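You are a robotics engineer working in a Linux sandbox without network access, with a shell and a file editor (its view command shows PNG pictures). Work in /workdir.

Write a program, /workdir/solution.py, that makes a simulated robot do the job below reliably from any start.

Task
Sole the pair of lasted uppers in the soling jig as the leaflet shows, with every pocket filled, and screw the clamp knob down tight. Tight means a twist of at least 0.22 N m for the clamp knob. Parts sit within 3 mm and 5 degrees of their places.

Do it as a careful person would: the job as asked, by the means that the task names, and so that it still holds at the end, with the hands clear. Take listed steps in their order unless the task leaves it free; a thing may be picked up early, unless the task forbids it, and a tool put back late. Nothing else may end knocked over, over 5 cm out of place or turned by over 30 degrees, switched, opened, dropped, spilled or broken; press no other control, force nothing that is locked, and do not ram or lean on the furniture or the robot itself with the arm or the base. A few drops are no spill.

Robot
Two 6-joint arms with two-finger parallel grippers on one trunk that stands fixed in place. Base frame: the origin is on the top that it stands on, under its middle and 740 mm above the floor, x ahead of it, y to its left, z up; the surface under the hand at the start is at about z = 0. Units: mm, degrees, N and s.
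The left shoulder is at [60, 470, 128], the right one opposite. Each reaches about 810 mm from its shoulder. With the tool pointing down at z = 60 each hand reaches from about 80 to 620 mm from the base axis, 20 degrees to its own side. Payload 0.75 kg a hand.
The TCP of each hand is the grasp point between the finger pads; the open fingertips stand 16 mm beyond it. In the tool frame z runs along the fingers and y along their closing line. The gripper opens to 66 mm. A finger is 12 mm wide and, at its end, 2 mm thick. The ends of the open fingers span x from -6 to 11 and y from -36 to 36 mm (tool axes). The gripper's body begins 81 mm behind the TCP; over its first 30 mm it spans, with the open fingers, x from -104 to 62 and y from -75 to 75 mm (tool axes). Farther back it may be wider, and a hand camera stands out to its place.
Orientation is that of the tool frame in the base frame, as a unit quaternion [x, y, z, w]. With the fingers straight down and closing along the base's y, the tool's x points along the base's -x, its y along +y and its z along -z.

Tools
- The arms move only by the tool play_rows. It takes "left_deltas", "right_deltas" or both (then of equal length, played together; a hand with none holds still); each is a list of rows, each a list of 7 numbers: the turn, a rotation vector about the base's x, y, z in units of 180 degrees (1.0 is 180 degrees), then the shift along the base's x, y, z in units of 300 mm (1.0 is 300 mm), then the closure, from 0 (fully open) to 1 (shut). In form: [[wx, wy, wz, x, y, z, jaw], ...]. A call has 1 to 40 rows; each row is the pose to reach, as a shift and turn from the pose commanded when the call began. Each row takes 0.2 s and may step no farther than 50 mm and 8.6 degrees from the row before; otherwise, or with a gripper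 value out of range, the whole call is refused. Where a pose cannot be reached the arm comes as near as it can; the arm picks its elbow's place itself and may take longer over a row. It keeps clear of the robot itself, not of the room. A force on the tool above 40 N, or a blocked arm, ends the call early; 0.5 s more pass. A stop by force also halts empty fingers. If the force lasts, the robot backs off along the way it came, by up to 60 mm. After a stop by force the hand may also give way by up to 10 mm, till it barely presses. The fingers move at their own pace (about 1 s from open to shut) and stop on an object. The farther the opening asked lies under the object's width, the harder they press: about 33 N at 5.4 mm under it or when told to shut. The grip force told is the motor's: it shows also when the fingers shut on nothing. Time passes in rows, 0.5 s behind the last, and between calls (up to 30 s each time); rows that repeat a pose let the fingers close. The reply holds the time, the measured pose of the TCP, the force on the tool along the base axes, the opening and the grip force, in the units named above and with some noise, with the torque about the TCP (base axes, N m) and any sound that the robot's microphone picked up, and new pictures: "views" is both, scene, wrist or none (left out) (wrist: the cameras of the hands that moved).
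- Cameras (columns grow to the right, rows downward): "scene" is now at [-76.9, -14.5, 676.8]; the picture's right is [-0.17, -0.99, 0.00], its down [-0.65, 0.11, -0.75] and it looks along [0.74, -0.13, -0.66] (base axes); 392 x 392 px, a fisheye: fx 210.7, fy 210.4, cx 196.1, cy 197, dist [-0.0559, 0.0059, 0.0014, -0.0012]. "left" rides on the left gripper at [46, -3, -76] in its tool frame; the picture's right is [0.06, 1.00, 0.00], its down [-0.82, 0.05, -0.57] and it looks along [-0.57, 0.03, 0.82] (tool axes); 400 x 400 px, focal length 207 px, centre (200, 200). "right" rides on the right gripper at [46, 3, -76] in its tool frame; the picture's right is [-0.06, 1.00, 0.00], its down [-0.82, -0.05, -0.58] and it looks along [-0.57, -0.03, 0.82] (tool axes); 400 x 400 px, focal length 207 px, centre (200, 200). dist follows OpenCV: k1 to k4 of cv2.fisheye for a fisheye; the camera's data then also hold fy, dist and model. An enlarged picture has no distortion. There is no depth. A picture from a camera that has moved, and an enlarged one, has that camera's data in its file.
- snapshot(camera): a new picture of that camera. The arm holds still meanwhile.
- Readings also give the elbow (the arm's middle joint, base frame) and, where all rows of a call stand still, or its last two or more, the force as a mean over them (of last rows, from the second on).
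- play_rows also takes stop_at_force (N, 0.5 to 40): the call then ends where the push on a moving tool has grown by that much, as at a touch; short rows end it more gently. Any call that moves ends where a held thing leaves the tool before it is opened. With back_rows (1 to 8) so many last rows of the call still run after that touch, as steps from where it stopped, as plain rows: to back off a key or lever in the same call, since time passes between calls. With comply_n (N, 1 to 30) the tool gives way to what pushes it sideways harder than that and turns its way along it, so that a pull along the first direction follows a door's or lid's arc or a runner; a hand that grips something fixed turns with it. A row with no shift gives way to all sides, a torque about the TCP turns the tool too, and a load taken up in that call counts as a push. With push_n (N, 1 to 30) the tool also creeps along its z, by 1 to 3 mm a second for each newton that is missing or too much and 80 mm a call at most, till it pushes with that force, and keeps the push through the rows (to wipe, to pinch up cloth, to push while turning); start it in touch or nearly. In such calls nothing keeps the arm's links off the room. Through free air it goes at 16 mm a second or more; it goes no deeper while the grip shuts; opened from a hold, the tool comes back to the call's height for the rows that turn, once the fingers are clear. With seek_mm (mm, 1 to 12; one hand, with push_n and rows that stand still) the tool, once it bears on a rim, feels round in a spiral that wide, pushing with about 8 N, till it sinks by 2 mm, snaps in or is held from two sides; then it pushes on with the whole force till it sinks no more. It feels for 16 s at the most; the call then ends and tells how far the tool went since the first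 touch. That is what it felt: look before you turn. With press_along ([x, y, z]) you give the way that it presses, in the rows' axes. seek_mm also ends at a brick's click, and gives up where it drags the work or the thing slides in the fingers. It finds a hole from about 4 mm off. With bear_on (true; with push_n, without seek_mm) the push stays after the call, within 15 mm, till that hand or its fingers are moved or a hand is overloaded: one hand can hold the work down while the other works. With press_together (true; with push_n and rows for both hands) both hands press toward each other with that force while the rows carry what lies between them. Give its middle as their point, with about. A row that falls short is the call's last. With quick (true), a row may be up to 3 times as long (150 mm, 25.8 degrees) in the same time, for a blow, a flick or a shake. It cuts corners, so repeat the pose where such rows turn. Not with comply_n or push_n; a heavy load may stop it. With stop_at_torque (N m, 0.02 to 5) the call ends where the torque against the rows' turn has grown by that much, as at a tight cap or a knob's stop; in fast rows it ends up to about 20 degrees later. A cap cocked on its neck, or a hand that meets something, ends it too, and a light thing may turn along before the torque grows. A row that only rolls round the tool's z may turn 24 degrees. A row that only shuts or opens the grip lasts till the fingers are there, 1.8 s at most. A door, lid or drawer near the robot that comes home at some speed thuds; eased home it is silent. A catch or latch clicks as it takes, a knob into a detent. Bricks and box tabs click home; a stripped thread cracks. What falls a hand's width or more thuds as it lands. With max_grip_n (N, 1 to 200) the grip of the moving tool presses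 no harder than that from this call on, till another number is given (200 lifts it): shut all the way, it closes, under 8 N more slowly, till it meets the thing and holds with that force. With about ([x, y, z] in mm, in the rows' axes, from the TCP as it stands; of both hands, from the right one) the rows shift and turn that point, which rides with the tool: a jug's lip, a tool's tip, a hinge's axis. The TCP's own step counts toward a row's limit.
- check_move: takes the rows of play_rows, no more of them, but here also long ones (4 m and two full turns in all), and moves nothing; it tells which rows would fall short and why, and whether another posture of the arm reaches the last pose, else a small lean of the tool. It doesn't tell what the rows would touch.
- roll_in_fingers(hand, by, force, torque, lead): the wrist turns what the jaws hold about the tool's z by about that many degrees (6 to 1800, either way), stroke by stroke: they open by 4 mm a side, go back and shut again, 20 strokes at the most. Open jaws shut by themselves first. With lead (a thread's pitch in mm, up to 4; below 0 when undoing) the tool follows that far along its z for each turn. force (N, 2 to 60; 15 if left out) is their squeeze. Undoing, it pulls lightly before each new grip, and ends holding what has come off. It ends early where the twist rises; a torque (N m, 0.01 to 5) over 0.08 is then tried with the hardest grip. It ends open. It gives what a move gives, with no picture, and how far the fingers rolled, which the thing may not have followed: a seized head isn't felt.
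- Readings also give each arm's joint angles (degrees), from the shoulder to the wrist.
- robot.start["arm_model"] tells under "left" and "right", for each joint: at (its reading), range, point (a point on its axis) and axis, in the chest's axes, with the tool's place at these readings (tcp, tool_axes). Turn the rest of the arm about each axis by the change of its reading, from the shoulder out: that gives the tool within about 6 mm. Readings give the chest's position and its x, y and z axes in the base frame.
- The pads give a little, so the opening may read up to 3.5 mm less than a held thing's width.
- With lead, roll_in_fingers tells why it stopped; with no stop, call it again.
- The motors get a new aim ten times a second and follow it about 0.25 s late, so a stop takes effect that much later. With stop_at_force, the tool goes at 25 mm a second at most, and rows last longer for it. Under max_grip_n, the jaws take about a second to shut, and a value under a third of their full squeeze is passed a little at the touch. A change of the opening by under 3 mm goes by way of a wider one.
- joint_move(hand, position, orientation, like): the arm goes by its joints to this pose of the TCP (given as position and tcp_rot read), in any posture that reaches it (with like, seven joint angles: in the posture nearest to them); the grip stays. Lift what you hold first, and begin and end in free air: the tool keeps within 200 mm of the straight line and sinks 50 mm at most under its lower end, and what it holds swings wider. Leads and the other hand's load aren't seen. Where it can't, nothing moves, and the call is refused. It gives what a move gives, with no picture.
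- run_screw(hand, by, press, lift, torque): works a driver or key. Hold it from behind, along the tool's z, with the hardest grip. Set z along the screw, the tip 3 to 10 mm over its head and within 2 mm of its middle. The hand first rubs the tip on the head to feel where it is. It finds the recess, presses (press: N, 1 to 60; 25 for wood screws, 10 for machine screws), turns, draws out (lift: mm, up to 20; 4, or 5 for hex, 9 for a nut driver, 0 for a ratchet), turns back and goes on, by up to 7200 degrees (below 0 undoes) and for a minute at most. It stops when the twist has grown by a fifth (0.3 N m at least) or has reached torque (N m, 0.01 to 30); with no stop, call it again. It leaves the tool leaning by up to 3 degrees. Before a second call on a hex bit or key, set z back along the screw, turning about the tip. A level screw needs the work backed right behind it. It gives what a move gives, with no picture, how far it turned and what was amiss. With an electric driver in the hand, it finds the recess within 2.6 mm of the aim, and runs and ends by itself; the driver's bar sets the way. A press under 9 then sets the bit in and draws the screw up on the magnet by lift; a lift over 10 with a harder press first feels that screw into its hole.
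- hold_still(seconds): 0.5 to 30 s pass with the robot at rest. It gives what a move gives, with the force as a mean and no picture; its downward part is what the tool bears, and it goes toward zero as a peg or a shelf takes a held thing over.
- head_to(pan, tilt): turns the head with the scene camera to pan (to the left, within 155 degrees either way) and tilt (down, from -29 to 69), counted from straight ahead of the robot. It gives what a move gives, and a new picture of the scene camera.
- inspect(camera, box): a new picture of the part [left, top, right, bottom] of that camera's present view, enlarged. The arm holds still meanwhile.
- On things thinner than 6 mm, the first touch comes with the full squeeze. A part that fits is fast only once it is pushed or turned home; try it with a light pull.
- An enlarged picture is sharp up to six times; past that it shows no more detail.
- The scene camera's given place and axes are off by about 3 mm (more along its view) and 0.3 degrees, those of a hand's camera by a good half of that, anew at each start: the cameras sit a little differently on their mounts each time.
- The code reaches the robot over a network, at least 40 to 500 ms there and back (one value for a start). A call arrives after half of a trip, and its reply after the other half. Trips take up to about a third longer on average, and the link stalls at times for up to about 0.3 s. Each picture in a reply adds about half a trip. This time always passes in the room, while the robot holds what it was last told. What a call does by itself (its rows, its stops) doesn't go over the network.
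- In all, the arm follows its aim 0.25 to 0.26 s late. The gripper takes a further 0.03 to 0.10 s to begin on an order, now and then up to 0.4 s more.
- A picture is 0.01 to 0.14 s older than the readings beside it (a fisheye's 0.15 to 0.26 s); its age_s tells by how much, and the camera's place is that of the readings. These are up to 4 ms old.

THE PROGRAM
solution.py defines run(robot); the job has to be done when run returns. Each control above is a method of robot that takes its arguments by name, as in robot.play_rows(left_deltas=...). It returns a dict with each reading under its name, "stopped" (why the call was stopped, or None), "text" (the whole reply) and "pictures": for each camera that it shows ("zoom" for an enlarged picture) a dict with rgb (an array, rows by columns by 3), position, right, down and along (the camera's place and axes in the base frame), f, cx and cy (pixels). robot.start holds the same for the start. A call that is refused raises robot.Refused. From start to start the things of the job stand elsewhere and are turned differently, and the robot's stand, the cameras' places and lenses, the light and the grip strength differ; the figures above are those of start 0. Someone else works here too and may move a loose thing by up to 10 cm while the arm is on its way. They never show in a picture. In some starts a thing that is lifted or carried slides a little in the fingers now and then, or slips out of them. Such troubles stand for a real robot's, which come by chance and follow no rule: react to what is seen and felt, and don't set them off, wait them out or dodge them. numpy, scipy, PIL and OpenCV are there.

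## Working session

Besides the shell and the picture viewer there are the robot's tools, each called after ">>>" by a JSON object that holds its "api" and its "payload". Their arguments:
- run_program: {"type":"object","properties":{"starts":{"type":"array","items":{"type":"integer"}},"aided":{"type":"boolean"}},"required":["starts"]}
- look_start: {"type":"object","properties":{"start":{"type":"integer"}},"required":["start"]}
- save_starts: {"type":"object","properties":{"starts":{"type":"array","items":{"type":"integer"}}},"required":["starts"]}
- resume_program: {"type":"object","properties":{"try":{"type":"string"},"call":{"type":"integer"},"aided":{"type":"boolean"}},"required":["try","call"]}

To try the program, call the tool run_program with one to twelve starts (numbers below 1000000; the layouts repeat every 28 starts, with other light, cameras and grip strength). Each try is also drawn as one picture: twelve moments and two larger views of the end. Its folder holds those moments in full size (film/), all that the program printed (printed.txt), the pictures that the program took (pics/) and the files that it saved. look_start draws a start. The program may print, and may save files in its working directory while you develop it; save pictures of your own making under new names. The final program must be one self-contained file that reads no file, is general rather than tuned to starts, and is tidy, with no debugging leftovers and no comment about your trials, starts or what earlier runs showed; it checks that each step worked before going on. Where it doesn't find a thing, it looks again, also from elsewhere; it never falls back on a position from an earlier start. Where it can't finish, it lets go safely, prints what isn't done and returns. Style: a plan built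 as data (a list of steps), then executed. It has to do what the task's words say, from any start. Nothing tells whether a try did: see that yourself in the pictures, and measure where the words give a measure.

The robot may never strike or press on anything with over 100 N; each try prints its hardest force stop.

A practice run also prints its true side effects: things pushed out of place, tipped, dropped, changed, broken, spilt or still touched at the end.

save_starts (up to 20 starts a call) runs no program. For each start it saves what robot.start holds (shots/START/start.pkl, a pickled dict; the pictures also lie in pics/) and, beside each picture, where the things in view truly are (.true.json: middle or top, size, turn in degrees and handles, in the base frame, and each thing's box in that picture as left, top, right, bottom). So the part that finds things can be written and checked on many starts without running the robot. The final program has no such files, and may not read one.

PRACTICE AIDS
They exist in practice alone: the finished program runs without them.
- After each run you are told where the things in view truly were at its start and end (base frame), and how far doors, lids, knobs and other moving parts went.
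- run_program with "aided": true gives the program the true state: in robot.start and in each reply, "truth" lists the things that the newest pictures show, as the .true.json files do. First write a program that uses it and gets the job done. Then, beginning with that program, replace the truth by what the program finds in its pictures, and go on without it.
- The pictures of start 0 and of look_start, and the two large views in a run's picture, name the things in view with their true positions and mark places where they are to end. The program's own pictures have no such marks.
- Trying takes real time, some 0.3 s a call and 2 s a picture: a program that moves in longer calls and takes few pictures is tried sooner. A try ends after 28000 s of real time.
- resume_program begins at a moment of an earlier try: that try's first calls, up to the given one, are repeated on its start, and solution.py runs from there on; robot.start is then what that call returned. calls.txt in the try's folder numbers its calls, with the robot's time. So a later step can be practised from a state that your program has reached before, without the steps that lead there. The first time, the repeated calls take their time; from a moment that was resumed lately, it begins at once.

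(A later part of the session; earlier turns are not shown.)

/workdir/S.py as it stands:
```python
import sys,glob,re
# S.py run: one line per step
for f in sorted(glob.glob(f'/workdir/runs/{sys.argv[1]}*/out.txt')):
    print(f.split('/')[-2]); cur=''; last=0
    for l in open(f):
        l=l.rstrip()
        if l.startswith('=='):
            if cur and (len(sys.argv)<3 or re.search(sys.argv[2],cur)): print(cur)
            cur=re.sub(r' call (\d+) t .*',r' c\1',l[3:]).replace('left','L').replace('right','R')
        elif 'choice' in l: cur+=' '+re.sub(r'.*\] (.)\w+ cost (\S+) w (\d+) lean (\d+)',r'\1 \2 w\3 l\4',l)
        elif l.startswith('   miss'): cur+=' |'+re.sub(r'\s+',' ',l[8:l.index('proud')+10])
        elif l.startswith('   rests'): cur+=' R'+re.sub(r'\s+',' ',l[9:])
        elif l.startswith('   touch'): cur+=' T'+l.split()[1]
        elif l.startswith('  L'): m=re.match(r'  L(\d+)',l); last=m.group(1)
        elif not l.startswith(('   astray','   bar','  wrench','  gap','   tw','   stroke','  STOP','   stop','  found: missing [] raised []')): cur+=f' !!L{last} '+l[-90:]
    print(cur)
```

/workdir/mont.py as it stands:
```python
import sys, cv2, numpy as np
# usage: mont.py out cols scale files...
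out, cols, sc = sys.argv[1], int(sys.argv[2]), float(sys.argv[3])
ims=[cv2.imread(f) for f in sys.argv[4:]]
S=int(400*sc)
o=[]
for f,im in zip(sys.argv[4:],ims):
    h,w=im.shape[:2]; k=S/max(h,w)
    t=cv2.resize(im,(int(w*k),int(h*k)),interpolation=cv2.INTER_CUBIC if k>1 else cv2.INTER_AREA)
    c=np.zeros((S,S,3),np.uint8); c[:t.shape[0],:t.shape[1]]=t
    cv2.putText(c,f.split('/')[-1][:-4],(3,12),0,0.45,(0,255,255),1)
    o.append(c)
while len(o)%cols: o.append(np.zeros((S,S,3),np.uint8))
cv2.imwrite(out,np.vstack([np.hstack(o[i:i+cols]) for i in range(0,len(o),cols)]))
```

```bash
cd /workdir; sed -n '/== clamp knob/,$p' runs/045_start88/out.txt | grep -v "^   tw" | cut -c1-200 | head -120
```

```text
== clamp knob call 432 t 996
  choice clamp knob 19 [132. 336.] left cost 3.0 w 36 lean 6 
  L201 amp knob 19:0.56/50 sur 1.9 arm [ 0.2 -0.1  0.7] own [-1.1  0.6  0.   0.   0.  -0.5]
  L202 amp knob 19:0.56/50 sur 1.9 arm [ 0.2 -0.1  0.7] own [-1.1  0.6  0.   0.   0.  -0.5]
  L203 amp knob 19:0.56/50 sur 1.9 arm [ 0.2 -0.1  0.7] own [-1.1  0.6  0.   0.   0.  -0.5]
  L204 amp knob 19:0.63/69 sur 1.4 arm [-0.1 -0.2  0.4] own [ 0.   0.5  0.1 -0.  -0.  -0.2]
  L205 amp knob 19:0.63/69 sur 1.4 arm [-0.1 -0.2  0.4] own [ 0.   0.5  0.1 -0.  -0.  -0.2]
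  L206 amp knob 19:0.63/69 sur 1.4 arm [-0.1 -0.2  0.4] own [ 0.   0.5  0.1 -0.  -0.  -0.2]
  gap 0.0 -> 35.8 32.8N z 20.3 F [ 1.23 -4.17  6.46]
  L207 amp knob 19:0.50/81 jig:0.58/71 sur 5.8 arm [-1.6  0.6 -0.5] own [-1.8  0.3  0.7 -0.  -0.1 -0. ]
  L208 amp knob 19:0.50/81 jig:0.59/71 sur 5.8 arm [-1.6  0.6 -0.5] own [-1.8  0.3  0.7 -0.  -0.1 -0. ]
  L209 amp knob 19:0.50/81 jig:0.59/71 sur 5.8 arm [-1.6  0.6 -0.5] own [-1.8  0.3  0.7 -0.  -0.1 -0. ]
   astray [0. 0. 0.]
  L210 amp knob 19:0.52/81 jig:0.60/69 sur 2.2 arm [-0.4  0.1 -0.1] own [ 0.  -0.1 -0.  -0.  -0.1 -0. ]
  L211 amp knob 19:0.52/81 jig:0.60/69 sur 2.2 arm [-0.4  0.1 -0.1] own [ 0.  -0.1 -0.1 -0.  -0.1 -0. ]
  L212 amp knob 19:0.52/81 jig:0.60/69 sur 2.2 arm [-0.4  0.1 -0.1] own [ 0.  -0.1 -0.1 -0.  -0.1 -0. ]
  L213 amp knob 19:0.46/81 jig:0.54/63 sur 2.6 arm [-0.5  0.2 -0.1] own [ 0.1  0.1 -0.1  0.  -0.1 -0. ]
  L214 amp knob 19:0.46/81 jig:0.54/63 sur 2.6 arm [-0.5  0.2 -0.1] own [ 0.1  0.1 -0.1  0.  -0.1 -0. ]
  L215 amp knob 19:0.46/81 jig:0.54/63 sur 2.6 arm [-0.5  0.2 -0.1] own [ 0.1  0.1 -0.1  0.  -0.1 -0. ]
   miss [-0.6 -0.7  5.3  0.8  0.2 -0.1] proud 5.5 stop 2.3 [-5.5  9.  -7.4] like 
  L216 amp knob 19:0.54/81 jig:0.64/70 sur 1.2 arm [-0.1  0.1  0. ] own [-0.1 -0.   0.1 -0.  -0.1 -0. ]
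  L217 amp knob 19:0.54/81 jig:0.64/70 sur 1.2 arm [-0.1  0.1  0. ] own [-0.1 -0.   0.1 -0.  -0.1 -0. ]
  L218 amp knob 19:0.54/81 jig:0.64/70 sur 1.2 arm [-0.1  0.1  0. ] own [-0.1 -0.   0.1 -0.  -0.1 -0. ]
  L219 amp knob 19:0.30/81 jig:0.56/69 sur 1.8 arm [-0.2  0.1 -0.1] own [ 0.4  0.3 -0.1  0.   0.1  0. ]
  L220 amp knob 19:0.30/81 jig:0.56/69 sur 1.8 arm [-0.2  0.1 -0.1] own [ 0.4  0.3 -0.1  0.   0.1  0. ]
  L221 amp knob 19:0.30/81 jig:0.56/69 sur 1.8 arm [-0.2  0.1 -0.1] own [ 0.4  0.3 -0.1  0.   0.1  0. ]
clamp knob: the clamp knob is not where it should be
  gap 44.5 -> 44.5 0.0N z 17.7 F [ 1.2  -1.7   6.46]
  found: missing [] raised []
== clamp knob call 464 t 1097
  choice clamp knob 19 [281. 205.] left cost 2.6 w 36 lean 6 
  L222 amp knob 19:0.67/50 sur 2.8 arm [-0.6  0.8 -0.2] own [ 0.2 -0.7  0.  -0.   0.   4.1]
  L223 amp knob 19:0.67/50 sur 2.8 arm [-0.6  0.8 -0.2] own [ 0.2 -0.7  0.  -0.   0.   4.1]
  L224 amp knob 19:0.67/50 sur 2.8 arm [-0.6  0.8 -0.2] own [ 0.2 -0.7  0.  -0.   0.   4.1]
  L225 amp knob 19:0.64/68 sur 0.7 arm [-0.1  0.   0.1] own [ 0.1  0.6  0.  -0.   0.  -0.5]
  L226 amp knob 19:0.64/68 sur 0.7 arm [-0.1  0.   0.1] own [ 0.1  0.6  0.  -0.   0.  -0.5]
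  L227 amp knob 19:0.64/68 sur 0.7 arm [-0.1  0.   0.1] own [ 0.1  0.6  0.  -0.   0.  -0.5]
  gap 0.0 -> 35.7 33.1N z 23.6 F [ 1.98 -1.41  7.28]
  L228 amp knob 19:0.63/78 jig:0.71/186 sur 3.6 arm [-0.9 -0.1 -0.2] own [-3.3  0.3  1.1  0.  -0.1 -0. ]
  L229 amp knob 19:0.63/78 jig:0.71/186 sur 3.6 arm [-0.9 -0.1 -0.2] own [-3.3  0.3  1.1  0.  -0.1 -0. ]
  L230 amp knob 19:0.63/78 jig:0.71/186 sur 3.6 arm [-0.9 -0.1 -0.2] own [-3.3  0.3  1.1  0.  -0.1 -0. ]
   astray [0. 0. 0.]
  L231 amp knob 19:0.63/78 jig:0.72/191 sur 2.0 arm [-0.2  0.2 -0.1] own [-0.1 -0.   0.2  0.  -0.1 -0. ]
  L232 amp knob 19:0.63/78 jig:0.72/191 sur 2.0 arm [-0.2  0.2 -0.1] own [-0.1 -0.   0.2  0.  -0.1 -0. ]
  L233 amp knob 19:0.63/78 jig:0.72/191 sur 2.0 arm [-0.2  0.2 -0.1] own [-0.1 -0.   0.2  0.  -0.1 -0. ]
  L234 amp knob 19:0.60/78 jig:0.72/177 sur 2.3 arm [-0.2  0.   0.2] own [-0.5 -0.   0.3  0.   0.  -0. ]
  L235 amp knob 19:0.60/78 jig:0.72/177 sur 2.3 arm [-0.2  0.   0.2] own [-0.5 -0.   0.3  0.   0.  -0. ]
  L236 amp knob 19:0.60/78 jig:0.72/177 sur 2.3 arm [-0.2  0.   0.2] own [-0.5 -0.   0.3  0.   0.  -0. ]
   miss [ 0.8  0.2 -0.2 -0.3 -1.1 -0. ] proud 0.2 stop 0.7 [ 0.1  0.1 -7.2] like 
  gap 40.5 -> 40.4 0.0N z 171.7 F [-1.83  2.37 -5.04]
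  L237 amp knob 19:0.62/45 sur 1.9 arm [-0.3 -0.  -0.4] own [-0.   0.  -0.2  0.2  1.2 -0.2]
  L238 amp knob 19:0.62/45 sur 1.9 arm [-0.3 -0.  -0.4] own [-0.   0.  -0.2  0.2  1.2 -0.2]
  L239 amp knob 19:0.62/45 sur 1.9 arm [-0.3 -0.  -0.4] own [-0.   0.  -0.2  0.2  1.2 -0.2]
   rests [-0.   0.  -0.2  0.2  1.2 -0.2] 0.1
== tightening call 482 t 1156
  wrench left 0.0
  L240 amp knob 19:0.66/66 sur 4.1 arm [ 0.2 -1.1 -0.5] own [ 0.3 -0.2 -0.3  0.   0.   0. ]
  L241 amp knob 19:0.66/66 sur 4.1 arm [ 0.2 -1.1 -0.5] own [ 0.3 -0.2 -0.3  0.   0.   0. ]
  L242 amp knob 19:0.66/66 sur 4.1 arm [ 0.2 -1.1 -0.5] own [ 0.3 -0.2 -0.3  0.   0.   0. ]
  L243 ress bar 18:0.56/192 sur 2.9 arm [ 0.2 -0.   0. ] own [-0.1  0.  -0.   0.   0.  -0.1]
   bar -0.5 [-40.8   0.2 125. ]
  gap 0.0 -> 34.7 33.2N z 170.3 F [ 10.96 -18.85   5.25]
   stroke 299 0.09 [-0.1  0.5 25.8] 144.5
  gap 47.5 -> 47.7 0.0N z 170.6 F [ 0.38  0.62 -4.91]
  L244 amp knob 19:0.59/73 sur 2.9 arm [-0.1 -0.2 -0. ] own [-0.   0.   0.2  0.   0.  -0. ]
  L245 amp knob 19:0.59/73 sur 2.9 arm [-0.1 -0.2 -0. ] own [-0.   0.   0.2  0.   0.  -0. ]
  L246 amp knob 19:0.59/73 sur 2.9 arm [-0.1 -0.2 -0. ] own [-0.   0.   0.2  0.   0.  -0. ]
  L247 ress bar 18:0.59/200 sur 3.3 arm [ 0.1 -0.1  0. ] own [-0.2  0.3 -0.   0.   0.  -0.1]
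   bar -0.7 [-41.1  -0.1 125. ]
  gap 0.0 -> 34.6 33.3N z 170.0 F [ 11.17 -19.87   5.37]
   stroke 300 0.08 [ 0.2  0.9 25.8] 143.7
  gap 47.5 -> 47.9 0.0N z 169.7 F [-0.55  1.22 -6.71]
  L248 amp knob 19:0.19/73 sur 2.2 arm [ 0.   0.1 -0. ] own [-0.   0.  -0.1  0.   0.   0. ]
  L249 amp knob 19:0.19/73 sur 2.2 arm [ 0.   0.1 -0. ] own [-0.   0.  -0.1  0.   0.   0. ]
  L250 amp knob 19:0.19/73 sur 2.2 arm [ 0.   0.1 -0. ] own [-0.   0.  -0.1  0.   0.   0. ]
tightening: the clamp knob is not where it should be
  found: missing [] raised []
== tightening call 511 t 1274
  wrench left 0.0
  L251 amp knob 19:0.71/69 sur 3.2 arm [ 0.1  0.4 -0. ] own [-0.   0.   0.1  0.   0.  -0. ]
  L252 amp knob 19:0.71/69 sur 3.2 arm [ 0.1  0.4 -0. ] own [-0.   0.   0.1  0.   0.  -0. ]
  L253 amp knob 19:0.71/69 sur 3.2 arm [ 0.1  0.4 -0. ] own [-0.   0.   0.1  0.   0.  -0. ]
  L254 ress bar 18:0.56/190 sur 4.0 arm [ 0.1 -0.1  0.2] own [ 0.4  0.1 -0.   0.   0.   0.2]
   bar -0.4 [-41.1   0.2 125. ]
  gap 0.0 -> 34.9 33.3N z 168.4 F [  8.01 -15.15   3.75]
   stroke 299 0.1 [ 0.1  0.5 24.7] 143.0
  gap 47.5 -> 47.9 0.1N z 167.7 F [ 2.38 -4.72 -2.81]
  L255 amp knob 19:0.66/73 sur 3.9 arm [-0.4 -0.  -0.2] own [-0.   0.  -0.2  0.   0.   0. ]
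  L256 amp knob 19:0.66/73 sur 3.8 arm [-0.3 -0.  -0.2] own [-0.   0.  -0.2  0.   0.   0. ]
  L257 amp knob 19:0.66/73 sur 3.8 arm [-0.3 -0.  -0.2] own [-0.   0.  -0.2  0.   0.   0. ]
  L258 ress bar 18:0.60/202 sur 3.2 arm [ 0.1 -0.1  0. ] own [-0.1  0.2  0.   0.   0.  -0.2]
   bar -0.7 [-41.2  -0.1 125. ]
  gap 0.0 -> 34.9 33.1N z 166.7 F [  9.46 -17.     2.66]
   stroke 299 0.08 [ 0.3  0.1 24.2] 141.8
  gap 47.5 -> 47.8 0.1N z 166.5 F [-1.07  1.51 -5.54]
  L259 amp knob 19:0.63/76 sur 3.2 arm [ 0.2 -0.   0.1] own [ 0.   0.   0.1  0.   0.  -0. ]
  L260 amp knob 19:0.63/76 sur 3.2 arm [ 0.2 -0.   0.1] own [ 0.   0.   0.1  0.   0.  -0. ]
  L261 amp knob 19:0.63/76 sur 3.2 arm [ 0.2 -0.   0.1] own [ 0.   0.   0.1  0.   0.  -0. ]
  L262 ress bar 18:0.57/202 sur 3.2 arm [ 0.  -0.1 -0. ] own [-0.3  0.3 -0.  -0.  -0.  -0.1]
   bar -0.6 [-41.4  -0.4 125. ]
  gap 0.0 -> 35.1 32.8N z 166.2 F [  9.66 -16.83   3.41]
   stroke 299 0.05 [ 0.1  0.4 24.4] 140.9
  gap 47.5 -> 48.0 0.0N z 165.5 F [ 2.44 -4.25 -3.11]
  L263 amp knob 19:0.23/75 sur 2.1 arm [ 0.   0.1 -0. ] own [ 0.  -0.  -0.2  0.   0.  -0. ]
  L264 amp knob 19:0.22/75 sur 2.2 arm [ 0.   0.1 -0. ] own [ 0.  -0.  -0.2  0.  -0.  -0. ]
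  L265 amp knob 19:0.22/75 sur 2.2 arm [ 0.   0.1 -0. ] own [ 0.  -0.  -0.2  0.  -0.  -0. ]
tightening: the clamp knob is not where it should be
  found: missing [] raised []
== tightening call 549 t 1435
  wrench left 0.0
  L266 amp knob 19:0.72/69 sur 11.4 arm [-0.7  2.1 -0.2] own [-0.   0.  -0.2  0.   0.  -0. ]
  L267 amp knob 19:0.72/69 sur 11.4 arm [-0.7  2.1 -0.2] own [-0.   0.  -0.2  0.   0.  -0. ]
  L268 amp knob 19:0.72/69 sur 11.4 arm [-0.7  2.1 -0.2] own [-0.   0.  -0.2  0.   0.  -0. ]
  L269 ress bar 18:0.54/198 sur 2.3 arm [-0.1  0.1  0.2] own [ 0.1 -0.4  0.   0.   0.   0.2]
   bar -0.4 [-40.8  -0.2 125. ]
  gap 0.0 -> 34.9 32.9N z 163.4 F [  9.59 -18.67   4.55]
   stroke 299 0.05 [-0.1 -1.6 23.1] 139.6
  gap 47.5 -> 47.8 0.0N z 162.8 F [  7.19 -13.07   1.25]
  L270 amp knob 19:0.55/73 sur 1.5 arm [-0.2  0.   0.1] own [-0.   0.  -0.1  0.   0.  -0. ]
  L271 amp knob 19:0.55/73 sur 1.5 arm [-0.2  0.   0.1] own [-0.   0.  -0.1  0.   0.  -0. ]
```

```bash
cd /workdir; sed -n '223,247p' runs/045_start89/out.txt | cut -c1-260; grep -n "light\|shank" runs/045_start65/out.txt | grep choice; grep -n "choice cushion" runs/045_start86/out.txt; python mont.py /tmp/m.png 3 0.8 runs/045_start89/L098.jpg runs/045_start89/L101.jpg runs/045_start89/L107.jpg runs/045_start89/L113.jpg runs/045_start89/L131.jpg runs/045_start89/L146.jpg
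```

```text
  L133 hion pad 12:0.53/66 t midsole 2:0.86/222 sur 2.4 arm [-0.1  0.2 -0. ] own [ 0.6 -0.2 -0.4  0.   0.   0. ]
  L134 hion pad 12:0.53/66 t midsole 2:0.86/222 sur 2.4 arm [-0.1  0.2 -0. ] own [ 0.6 -0.2 -0.4  0.   0.   0. ]
  L135 hion pad 12:0.54/66 t midsole 2:0.77/240 sur 1.4 arm [ 0.1 -0.  -0. ] own [ 0.1  0.1 -0.3 -0.   0.   0. ]
  L136 hion pad 12:0.54/66 t midsole 2:0.77/240 sur 1.4 arm [ 0.1 -0.  -0. ] own [ 0.1  0.1 -0.3 -0.   0.   0. ]
  L137 hion pad 12:0.54/66 t midsole 2:0.77/240 sur 1.4 arm [ 0.1 -0.  -0. ] own [ 0.1  0.1 -0.3 -0.   0.   0. ]
   miss [-0.7 -0.3 12.3 -0.1  0.2  0. ] proud 1.3 stop 11.0 [ 12.8 -13.9   2.4] like 0.84
  L138 hion pad 12:0.51/66 t midsole 2:0.86/230 sur 2.5 arm [-0.2  0.2 -0.2] own [ 0.2 -0.  -0.2  0.   0.   0. ]
  L139 hion pad 12:0.51/66 t midsole 2:0.86/230 sur 2.5 arm [-0.2  0.2 -0.2] own [ 0.2 -0.  -0.2  0.   0.   0. ]
  L140 hion pad 12:0.51/66 t midsole 2:0.86/230 sur 2.5 arm [-0.2  0.2 -0.2] own [ 0.2 -0.  -0.2  0.   0.   0. ]
  L141 hion pad 12:0.47/66 t midsole 2:0.73/236 sur 2.0 arm [ 0.2 -0.1  0. ] own [-0.   0.  -0.1  0.   0.   0. ]
  L142 hion pad 12:0.45/66 t midsole 2:0.73/236 sur 2.0 arm [ 0.2 -0.1  0. ] own [-0.   0.  -0.1  0.   0.   0. ]
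  L143 hion pad 12:0.45/66 t midsole 2:0.73/236 sur 2.0 arm [ 0.2 -0.1  0. ] own [-0.   0.  -0.1  0.   0.   0. ]
   miss [ 1.  -1.7 12.5 -0.4  0.4  0.1] proud 1.0 stop 11.5 [ 14.7 -14.7   3.7] like 0.73
  L144 hion pad 12:0.55/66 t midsole 2:0.74/247 sur 1.9 arm [-0.2  0.1 -0.1] own [-0.1  0.1  0.   0.  -0.   0. ]
  L145 hion pad 12:0.55/66 t midsole 2:0.74/247 sur 1.9 arm [-0.2  0.1 -0.1] own [-0.1  0.1  0.   0.  -0.   0. ]
  L146 hion pad 12:0.55/66 t midsole 2:0.74/247 sur 1.9 arm [-0.2  0.1 -0.1] own [-0.1  0.1  0.   0.  -0.   0. ]
  L147 hion pad 12:0.51/66 t midsole 2:0.76/236 sur 0.9 arm [0. 0. 0.] own [-0. -0. -0.  0.  0.  0.]
  L148 hion pad 12:0.51/66 t midsole 2:0.76/236 sur 0.9 arm [0. 0. 0.] own [-0. -0. -0.  0.  0.  0.]
  L149 hion pad 12:0.51/66 t midsole 2:0.76/236 sur 0.9 arm [0. 0. 0.] own [-0. -0. -0.  0.  0.  0.]
   miss [-0.  -1.2 12.6 -0.3  0.2  0. ] proud 1.1 stop 11.5 [ 16.2 -15.1   3.4] like 0.88
left inner pad: the cushion pad does not go into its place
  STOP play_rows stopped in row 1 (left hand): the force on the tool passed its limit at 50 N (the readings are from after the stop); the commanded pose is now the measured one
left inner pad: the move ended early: stopped in row 1 (left hand): the force on the tool passed its limit at 50 N (the readings are from after the stop); the commanded pose is now the measured one
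  gap 26.7 -> 25.4 0.0N z 17.9 F [ 0.    2.64 31.44]
  found: missing [] raised []
99:  choice arch shank 4 [616. 307.] left cost 3.8 w 34 lean 6 
114:  choice arch shank 5 [ 484. -510.] right cost 2.5 w 34 lean 0 
129:  choice heel light 6 [181. 338.] left cost 3.8 w 18 lean 12 
146:  choice heel light 7 [ 347. -319.] right cost 3.6 w 18 lean 12 
131:  choice cushion pad 8 [344. 479.] left cost 4.3 w 18 lean 6 
146:  choice cushion pad 9 [395. 412.] left cost 4.6 w 18 lean 6 
163:  choice cushion pad 10 [186. 225.] left cost 4.1 w 18 lean 6 
177:  choice cushion pad 10 [122. 251.] left cost 4.4 w 18 lean 6 
194:  choice cushion pad 13 [ 249. -312.] right cost 4.4 w 18 lean 6 
211:  choice cushion pad 12 [ 180. -420.] right cost 5.5 w 18 lean 12 
221:  choice cushion pad 11 [283.  26.] right cost 4.7 w 18 lean 0 
238:  choice cushion pad 12 [ 180. -420.] right cost 4.6 w 18 lean 12 
```

View /tmp/m.png

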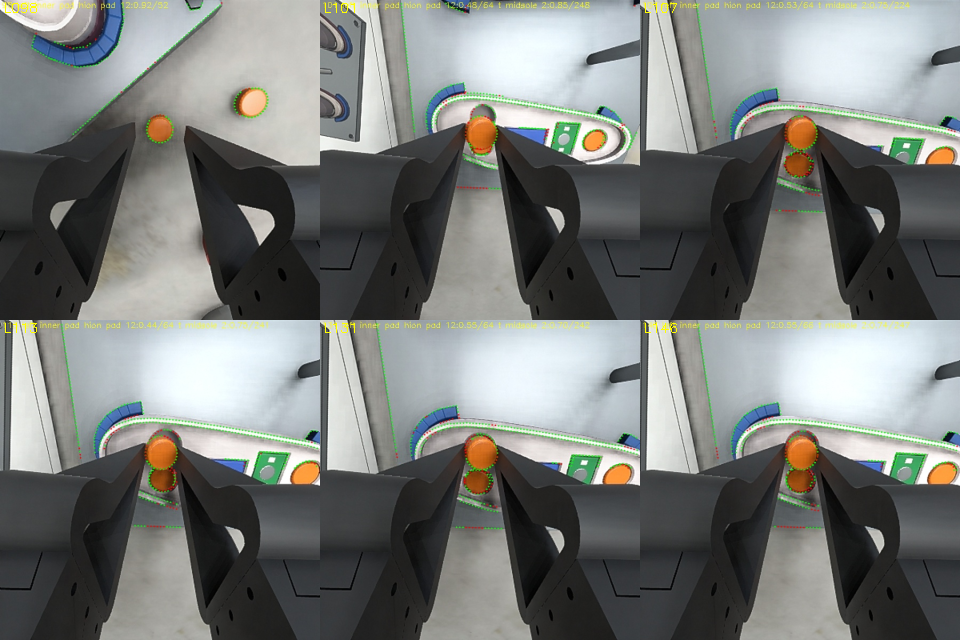

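```bash
cd /workdir; sed -n '270,292p' runs/045_start89/calls.txt | cut -c1-220; python mont.py /tmp/m.png 3 0.8 runs/045_start88/L213.jpg runs/045_start88/L219.jpg runs/045_start88/L244.jpg runs/045_start88/L248.jpg runs/045_start88/L263.jpg runs/045_start88/L266.jpg
```

```text
270 580.7 s play_rows
271 580.7 s snapshot
272 585.0 s play_rows
273 585.0 s snapshot
274 587.5 s play_rows
275 587.5 s snapshot
276 591.3 s play_rows
277 591.3 s snapshot
278 594.8 s play_rows
279 598.6 s play_rows
280 601.0 s play_rows
281 601.8 s play_rows
282 603.4 s play_rows
283 604.1 s joint_move
284 605.4 s play_rows
285 607.7 s play_rows
286 608.5 s play_rows
287 610.0 s play_rows
288 613.4 s play_rows
289 614.5 s head_to
290 614.6 s inspect
291 614.6 s inspect
292 614.7 s inspect
```

View /tmp/m.png

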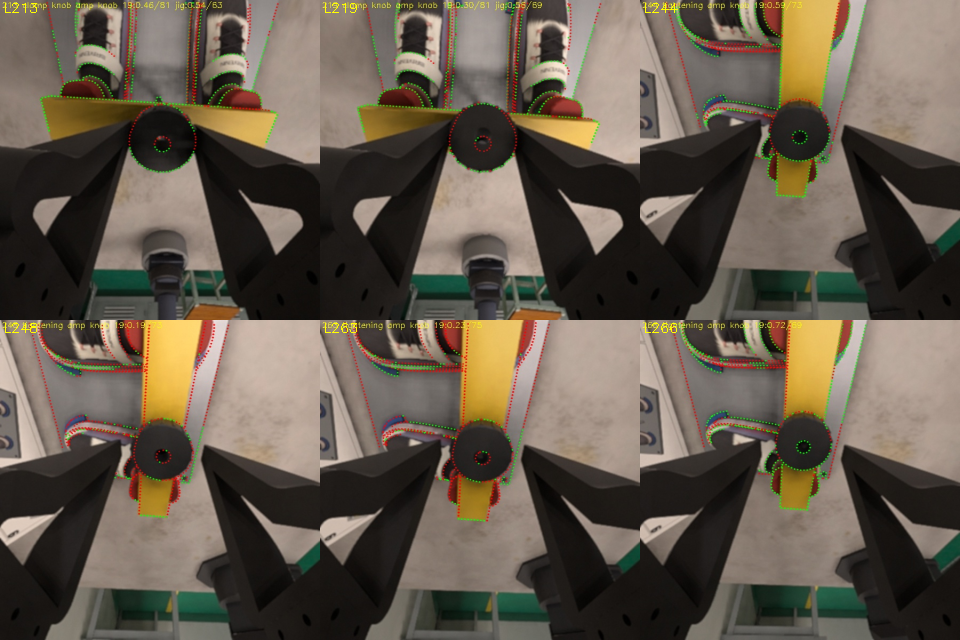

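```bash
cd /workdir; python S.py 045 '!!L' | grep -v "^checking" | cut -c1-420 | head -50; cat m_fill.py
```

```text
045_start65
L outsole c30 l 3.2 w56 l0 !!L14 left outsole: the left outsole is not where it should be !!L14   found: missing ['left midsole 2'] raised [] !!L14   found: missing ['left midsole 2'] raised [] !!L15   found: missing ['left midsole 2'] raised [] !!L16   found: missing ['left midsole 2'] raised [] !!L17   found: missing [] raised [('left midsole 2', 442.0, 289.0, 4.0)]
L outsole c55 !!L21   examined left outsole 0 [357.5 228.1   0. ] 3 tilt 0.0 [1.   1.   0.1  0.05 0.05 1.  ] l 4.1 w56 l0 |[-2.7 -0.4 -0.5 -0.1 -0.3 -0.2] proud -0.0 R[ 0.1 -0.5 0.3 1. -0.1 -0. ] 0.8
L midsole c96 !!L36   examined left midsole 2 [444.4 294.8   0. ] 0 tilt 0.0 [1.   1.   0.1  0.05 0.05 1.  ] l 3.1 w56 l0 |[ 0.5 0.2 1.8 -0.3 -1. -0. ] proud 3.3  |[-0.8 -0.8 0.1 -0.1 -0.1 0.1] proud 0.2  R[-0.7 -0.2 0.4 -0.3 0.1 -0.1] 0.6
045_start69
L outsole c30 l 3.3 w56 l0 !!L14 left outsole: the left outsole is not where it should be
L outsole c44 !!L17   examined left outsole 0 [399.2 248.1   0. ] 4 tilt 0.0 [1.   1.   0.1  0.05 0.05 1.  ] l 3.3 w56 l6 |[ 0.5 -0.2 -0. -0.1 -0.1 -0. ] proud 0.1  R[ 0.3 -0.2 0.1 -0.1 -0.1 -0.1] 0.3
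L midsole c85 l 4.9 w58 l20 RELAY !!L31 can: row 4 (row 4: the arm would meet the robot's body; short by 5.0 mm and 0.0 degrees)"] !!L31 left midsole: the move ended early: the arm fell short
L midsole c193 !!L34  examined left midsole 2 [139.3 330.6   0. ] -150 tilt 0.0 [1.   1.   0.1  0.05 0.05 1.  ] l 6.6 w56 l8 RELAY l 3.1 w56 l0 |[-1.1 -0.5 -0. -0.3 -0.2 -0.2] proud 0.3  R[-0.6 -0.2 0.3 -0.6 -0.2 -0.2] 0.7
045_start72
R arch shank c126 r 3.0 w34 l0 |[-0.3 1.5 5.5 0.2 -0.3 0.1] proud -0.3 !!L54 right arch shank: the arch shank has swung in the fingers
R arch shank c159 !!L55    sunk? -0.04 r 2.7 w34 l0 |[ 0.5 1.2 4.6 0.3 -0.3 -0.2] proud -0.4 T-1.1
045_start84
R midsole c86 r 2.8 w56 l6 !!L32 right midsole: the right midsole is not where it should be
R midsole c100 !!L35 xamined right midsole 3 [ 434.  -180.7    0. ] 13 tilt 0.0 [1.   1.   0.1  0.05 0.05 1.  ] r 2.9 w56 l0 |[ 0.5 -0.3 0.9 1.1 -1.1 0.2] proud 2.7  R[ 0. -0.4 0.5 0.3 -0.2 0.1] 0.9
045_start85
finding the things c0 !!L0   found: missing ['arch shank 5'] raised []
R arch shank c132 !!L49 right arch shank: the arch shank is not where it should be !!L49   found: missing ['arch shank 5'] raised []
R arch shank c146 !!L51    sunk? -0.07 !!L52 right arch shank: no grip fitted the arch shank where it lay
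R arch shank c163 !!L53    sunk? -0.07 !!L56  examined arch shank 5 [ 599.1 -289.9    0. ] -87 tilt 0.0 [1.   1.   0.1  0.05 0.05 1.  ] r 6.5 w14 l28 RELAY r 2.6 w34 l0 |[ 0.2 0.7 5.5 0.2 -0. 0.2] proud -0.2 T-1.2
L inner pad c291 l 7.9 w18 l20 !!L113 left inner pad: the fingers did not close on the cushion pad
L inner pad c311 !!L114    sunk? 0.01 !!L121   examined cushion pad 13 [509.6 117.3   0. ] -4 tilt 0.0 [1.   1.   0.1  0.05 0.05 1.  ] l 7.1 w18 l12 |[-2.7 1.7 9.1 -0.3 0.1 -0.1] proud 2.1  |[-2.1 1. 8.8 0.2 0.4 0.2] proud 2.2  |[ 0.3 -0.8 7.2 -0.1 0.2 0.3] proud 0.8  T-0.0
045_start86
L inner pad c222 l 4.1 w18 l6 !!L86 left inner pad: the cushion pad is not where it should be
L inner pad c235 !!L87    sunk? 0.02 !!L90   examined cushion pad 10 [121.9 251.1   0. ] 0 tilt 0.0 [1.   1.   0.1  0.05 0.05 1.  ] l 4.4 w18 l6 |[ 1.7 0.4 3.3 -0.2 -0.2 -0.2] proud -0.8 T-1.5
R outer pad c300 r 5.5 w18 l12 !!L110 can: row 1 (row 1: the arm would meet the robot's body; short by 3.0 mm and 0.0 degrees)"] !!L110 right outer pad: the move ended early: the arm fell short
R outer pad c319 !!L111    sunk? 0.05 !!L111  examined cushion pad 12 [ 179.6 -420.1    0. ] 1 tilt 0.0 [1.   1.   0.1  0.05 0.05 1.  ] r 4.7 w18 l0 |[ 0.4 0.4 2.8 -0.1 -0.1 -0.2] proud -1.1 T-1.6
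045_start87
045_start88
R outsole c47 r 2.9 w56 l0 !!L20 right outsole: the right outsole is not where it should be
R outsole c61 !!L23 examined right outsole 1 [ 401.2 -198.     0. ] 2 tilt 0.0 [1.   1.   0.1  0.05 0.05 1.  ] r 2.9 w56 l6 |[-0.2 0.6 0.1 0.1 -0.2 0.1] proud 0.5  R[-0.2 0.4 0.1 -0.9 -0.4 0.1] 0.7
clamp knob c432 l 3.0 w36 l6 |[-0.6 -0.7 5.3 0.8 0.2 -0.1] proud 5.5  !!L221 clamp knob: the clamp knob is not where it should be
tightening c482 !!L250 tightening: the clamp knob is not where it should be
tightening c511 !!L265 tightening: the clamp knob is not where it should be
045_start89
L inner pad c232 l 4.9 w18 l12 |[-0.9 -0.1 10.4 -0.1 0.4 -0.1] proud 1.3  |[ 2.5 -2.5 11.8 -0.1 -0. -0. ] proud 1.5  |[ 0.5 0.1 12.7 0. 0.3 -0.2] proud 2.3  |[ 1.9 0.7 12.9 -0.1 -0.2 -0.2] proud 2.4  |[ 0. 0.4 13.3 0.2 -0.1 -0. ] proud 2.8  |[-0.7 -0.3 12.3 -0.1 0.2 0. ] proud 1.3  |[ 1. -1.7 12.5 -0.4 0.4 0.1] proud 1.0  |[-0. -1.2 12.6 -0.3 0.2 0. ] proud 1.1  !!L149 left inner pad: the cushion pad does not go into
L inner pad c295 !!L150    sunk? 0.03 l 4.3 w18 l6 |[-0.1 -0.8 7.7 -0.4 0.1 0. ] proud 2.0  |[ 0.5 -0.2 7.3 -0. 0.4 0.2] proud 1.4  T0.6
045_start90
045_start91
045_start92
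import pickle,glob,re,sys
exec(''.join(open(f).read() for f in sorted(glob.glob('src/*.py'))))
RGB={'arch shank':BLUE,'heel light':GREEN,'cushion pad':ORANGE}
def share(view,cam,kind,T):
    outline=kind.blocks[0][0]
    pts=np.vstack([at_height(outline*s,kind.height) for s in (0.3,0.5,0.7)])
    c=view.colours(view.pixels(carry(inv(cam)@T,pts)))
    rgb=np.array(RGB[kind.name],float)
    ch=c-c.mean(1,keepdims=True)
    return (ch@unit(rgb-rgb.mean()))/(c.mean(1)+10)
steps={s.name:s for s in PLAN}
for d in sorted(glob.glob('runs/039_*')):
    L={e['n']:e for e in pickle.load(open(d+'/log.pkl','rb')) if e['n']>0}
    lines=open(d+'/out.txt').read().split('\n')
    for i,l in enumerate(lines):
        if 'sunk?' in l:
            n=int(re.match(r'  L(\d+)',lines[i-1]).group(1)); e=L[n]
            v=View.__new__(View); v.__dict__.update(e['view']); v.rgb=v.rgb.astype(np.float32)
            st=steps[e['step']]; base=e['things'][e['focus'][1]][1]
            s=share(v,e['cam'],st.kind,base@st.seat)
            other=steps[st.side+' heel pad'] if st.kind is not PAD else steps[st.side+' heel light']
            s2=share(v,e['cam'],st.kind,base@other.seat@shift(z=0))
            print(d[-2:],n,e['step'],l.split()[1],'med %.2f share %.2f'%(np.median(s),np.mean(s>0.25)),'| other med %.2f %.2f'%(np.median(s2),np.mean(s2>0.25)), lines[i+2][:16] if 'touch' in lines[i+2] else '')
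```

```bash
cd /workdir; sed -n '1,24p' runs/045_start85/out.txt | cut -c1-200; echo ...; awk '/== right arch shank/{c++} c>=1' runs/045_start85/out.txt | head -34 | cut -c1-200; echo; awk '/== left inner pad/{c++} c>=1' runs/045_start85/out.txt | head -24 | cut -c1-200; echo; awk '/== right arch shank/{c++} c>=1' runs/045_start72/out.txt | head -18 | cut -c1-200
```

```text
== finding the things call 0 t 0
  found: missing ['arch shank 5'] raised []
  L1 jig:0.89/370 sur 0.5 arm [ 2.7  0.7 -1.3] own [-0. -0. -0.  0. -0. -0.]
  L2 jig:0.88/346 sur 2.8 arm [ 2.7 -2.  -0.6] own [ 0.   0.  -0.   0.  -0.  -0.1]
  L3 jig:0.89/346 sur 3.0 arm [-0.2 -1.8 -0.7] own [ 0.  0. -0. -0.  0. -0.]
  L4 jig:0.81/345 sur 2.0 arm [-1.2 -0.3 -0.1] own [-0.  0.  0.  0. -0.  0.]
  L5 jig:0.90/355 sur 2.0 arm [-0.1 -1.1 -0.4] own [ 0. -0.  0. -0.  0.  0.]
  L6 jig:0.85/373 sur 1.3 arm [ 2.9 -2.2  0.1] own [-0. -0. -0.  0. -0. -0.]
  L7 jig:0.93/317 sur 1.5 arm [-0.2 -1.1 -0.2] own [ 0. -0.  0. -0.  0.  0.]
  L8 jig:0.85/351 sur 1.4 arm [-1.  -0.4  0.2] own [-0.  0.  0. -0.  0. -0.]
  L9 jig:0.83/349 sur 1.6 arm [-0.5 -0.6 -0. ] own [ 0. -0. -0.  0. -0.  0.]
  L10 jig:0.85/335 sur 1.1 arm [ 0.4 -0.3  0. ] own [ 0.  0. -0.  0. -0. -0.]
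  found: missing [] raised []
  L11 search
== left outsole call 32 t 97
  choice left outsole 0 [435. 176.] left cost 3.2 w 56 lean 0 
  L12 t outsole 0:0.79/337 sur 2.8 arm [-1.6 -0.1 -0.5] own [-3.3  0.1  0.1  0.  -0.  -0.1]
  L13 t outsole 0:0.86/436 sur 2.6 arm [-0.1 -0.  -0. ] own [ 0.2 -0.2  0.2 -0.  -0.   0. ]
  gap 0.0 -> 56.3 24.2N z 19.4 F [ 4.77 -3.38  7.66]
  L14 t outsole 0:0.92/466 jig:0.85/78 sur 1.5 arm [-0.5  0.3  0.1] own [-0.1  0.   0.3  0.2 -0.1  0.1]
   astray [0. 0. 0.]
  L15 t outsole 0:0.86/467 jig:0.79/82 sur 0.6 arm [-0.1  0.   0. ] own [ 0.   0.  -0.1 -0.  -0.1  0. ]
  L16 t outsole 0:0.85/467 jig:0.73/139 sur 1.0 arm [-0.   0.2 -0.1] own [ 0.  -0.  -0.1 -0.3  0.1  0. ]
   miss [-0.3 -0.3  0.3 -0.3 -0.1 -0.2] proud 0.5 stop 4.3 [-9.3 11.7  2.6] like 
...
== right arch shank call 132 t 329
  L47 rch shank 5:0.00/0 sur 0.0 arm [-0. -0.  0.] own [0. 0. 0. 0. 0. 0.]
  L48 rch shank 5:0.00/0 sur 0.0 arm [-0. -0.  0.] own [0. 0. 0. 0. 0. 0.]
  L49 rch shank 5:0.00/0 sur 0.0 arm [-0. -0.  0.] own [0. 0. 0. 0. 0. 0.]
right arch shank: the arch shank is not where it should be
  found: missing ['arch shank 5'] raised []
  found: missing [] raised []
  L50 search
== right arch shank call 146 t 375
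  L51 t midsole 3:0.81/373 sur 2.8 arm [-0.4 -0.4  0. ] own [ 0.3  0.3  0.1 -0.   0.  -0.1]
   sunk? -0.07
  L52 rch shank 5:0.95/26 sur 0.4 arm [-0.1 -0.   0.1] own [-0.9 -0.6  0.   0.  -0.   0.5]
right arch shank: no grip fitted the arch shank where it lay
  found: missing [] raised []
== right arch shank call 163 t 421
  L53 t midsole 3:0.78/379 sur 1.6 arm [-0.3 -0.5  0. ] own [-0.  0.  0. -0.  0. -0.]
   sunk? -0.07
  L54 rch shank 5:0.91/58 sur 1.0 arm [-0.1 -0.   0.1] own [-0.9  0.2  4.  -0.1 -0.6  0. ]
  L55 rch shank 5:0.93/56 sur 2.3 arm [-0.5 -0.4 -0.2] own [-1.  -0.3 -3.6 -0.1  1.4 -0.1]
  L56 rch shank 5:0.99/54 sur 1.6 arm [-0.5 -0.3 -0.2] own [ 0.3 -0.  -0.1  0.7 -0.5 -0. ]
  examined arch shank 5 [ 599.1 -289.9    0. ] -87 tilt 0.0 [1.   1.   0.1  0.05 0.05 1.  ]
  choice arch shank 5 [ 599. -290.] right cost 6.5 w 14 lean 28 RELAY
  L57 rch shank 5:0.86/58 sur 0.6 arm [-0.2 -0.   0.3] own [ 0.1  0.4  0.  -0.   0.   0.2]
  L58 rch shank 5:0.93/86 sur 1.3 arm [-0.3 -0.1  0.7] own [-0.3  0.2  0.1 -0.   0.  -0.1]
  gap 0.0 -> 12.7 24.2N z 19.5 F [ 2.84 -0.17  4.6 ]
  gap 22.9 -> 23.3 0.1N z 16.8 F [-0.93  1.83 12.11]
  choice arch shank 5 [ 245. -210.] right cost 2.6 w 34 lean 0 
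  L59 rch shank 5:0.97/64 sur 1.5 arm [-0.5 -0.1 -0.1] own [-0.6 -1.6  0.  -0.   0.   0. ]
  L60 rch shank 5:0.98/94 sur 1.3 arm [ 0.2 -0.2  0.2] own [ 0.2  0.2  0.  -0.   0.   0.2]
  gap 0.0 -> 33.2 23.8N z 22.0 F [1.66 2.05 7.51]
  L61 rch shank 5:0.76/102 t midsole 3:0.82/325 sur 1.6 arm [-0.3 -0.2 -0.1] own [-1.5 -0.2  0.1  0.1 -0.3 -0.1]
   astray [ 0.4 -0.1  0. ]
  L62 rch shank 5:0.84/102 t midsole 3:0.76/361 sur 2.4 arm [-0.3 -0.3 -0.1] own [ 0.  -0.  -0.1  0.1 -0.3 -0.1]
  L63 rch shank 5:0.80/66 t midsole 3:0.56/363 sur 4.8 arm [-0.3  0.1 -0.1] own [ 0.1 -0.  -0.2  0.1 -0.1 -0. ]

== left inner pad call 291 t 774
  choice cushion pad 13 [503. 119.] left cost 7.9 w 18 lean 20 
  L110 hion pad 13:0.70/48 sur 2.8 arm [-0.5 -0.9  0.1] own [ 0.4 -0.4  0.  -0.  -0.   6.4]
  L111 hion pad 13:0.70/48 sur 2.8 arm [-0.5 -0.9  0.1] own [ 0.4 -0.4  0.  -0.  -0.   6.4]
  L112 hion pad 13:0.70/48 sur 2.8 arm [-0.5 -0.9  0.1] own [ 0.4 -0.4  0.  -0.  -0.   6.4]
  L113 hion pad 13:0.80/56 sur 2.5 arm [-0.3 -0.3 -0.6] own [ 0.1 -0.   0.  -0.  -0.  -0.3]
  gap 0.0 -> 0.0 18.2N z 28.9 F [-6.49  3.    9.48]
left inner pad: the fingers did not close on the cushion pad
  gap 8.0 -> 8.2 0.2N z 29.3 F [ 2.26 -1.93  0.69]
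  found: missing [] raised []
== left inner pad call 311 t 802
  L114 t midsole 2:0.73/288 sur 4.8 arm [-0.5 -0.1 -0. ] own [-0.1 -0.2 -0.2 -0.   0.1 -0.2]
   sunk? 0.01
  L115 hion pad 13:0.71/34 sur 2.1 arm [-0.5  0.  -0. ] own [ 1.1  0.2 -0.5 -2.3 -0.2 -0.1]
  L116 hion pad 13:0.71/34 sur 2.1 arm [-0.5  0.  -0. ] own [ 1.1  0.2 -0.5 -2.3 -0.2 -0.1]
  L117 hion pad 13:0.71/34 sur 2.1 arm [-0.5  0.  -0. ] own [ 1.1  0.2 -0.5 -2.3 -0.2 -0.1]
  L118 hion pad 13:0.68/34 sur 5.0 arm [-1.9 -0.4  0.2] own [-0.   0.1  0.8  2.6 -1.6  0.3]
  L119 hion pad 13:0.68/34 sur 5.0 arm [-1.9 -0.4  0.2] own [-0.   0.1  0.8  2.6 -1.6  0.3]
  L120 hion pad 13:0.68/34 sur 5.0 arm [-1.9 -0.4  0.2] own [-0.   0.1  0.8  2.6 -1.6  0.3]
  L121 hion pad 13:0.76/34 sur 2.0 arm [-0.6 -0.5 -0.1] own [-0.  -0.  -0.   0.1  0.3  0.4]
  examined cushion pad 13 [509.6 117.3   0. ] -4 tilt 0.0 [1.   1.   0.1  0.05 0.05 1.  ]
  choice cushion pad 13 [510. 117.] left cost 7.1 w 18 lean 12 
  L122 hion pad 13:0.72/36 sur 1.9 arm [0.1 0.1 0.5] own [-0.6 -0.2  0.   0.  -0.   0.2]
  L123 hion pad 13:0.72/36 sur 1.9 arm [0.1 0.1 0.5] own [-0.6 -0.2  0.   0.  -0.   0.2]

== right arch shank call 126 t 266
  choice arch shank 5 [ 191. -347.] right cost 3.0 w 34 lean 0 
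  L48 rch shank 5:0.85/64 sur 0.6 arm [ 0.2 -0.   0.1] own [-0.8 -1.8  0.  -0.   0.   0.2]
  L49 rch shank 5:0.96/96 sur 0.6 arm [ 0.  -0.  -0.4] own [ 0.3 -0.2 -0.  -0.   0.  -0.3]
  gap 0.0 -> 32.6 32.6N z 21.5 F [0.04 2.38 8.31]
  L50 rch shank 5:0.76/106 t midsole 3:0.78/305 sur 5.3 arm [-0.1 -0.5  0.1] own [ 0.4 -0.   0.4  0.1 -0.5  0.1]
   astray [ 0.2  0.2 -0. ]
  L51 rch shank 5:0.75/106 t midsole 3:0.76/343 sur 2.8 arm [ 0.2 -0.2  0. ] own [ 0.  -0.  -0.1  0.2 -0.4  0. ]
  L52 rch shank 5:0.28/70 t midsole 3:0.68/337 sur 3.9 arm [-0.1 -0.1 -0.2] own [ 0.1 -0.  -0.2  0.  -0.1  0. ]
  L53 rch shank 5:0.28/70 t midsole 3:0.68/337 sur 3.9 arm [-0.1 -0.1 -0.2] own [ 0.1 -0.  -0.2  0.  -0.1  0. ]
  L54 rch shank 5:0.28/70 t midsole 3:0.68/337 sur 3.9 arm [-0.1 -0.1 -0.2] own [ 0.1 -0.  -0.2  0.  -0.1  0. ]
   miss [-0.3  1.5  5.5  0.2 -0.3  0.1] proud -0.3 stop 5.8 [4.4 6.7 8.9] like 0.22
right arch shank: the arch shank has swung in the fingers
  gap 42.7 -> 43.1 0.1N z 17.1 F [ 1.33  1.48 10.81]
  found: missing [] raised []
== right arch shank call 159 t 318
  L55 t midsole 3:0.76/368 sur 3.9 arm [ 0.  -0.4  0.2] own [-0.1 -0.   0.   0.  -0.  -0. ]
   sunk? -0.04
```

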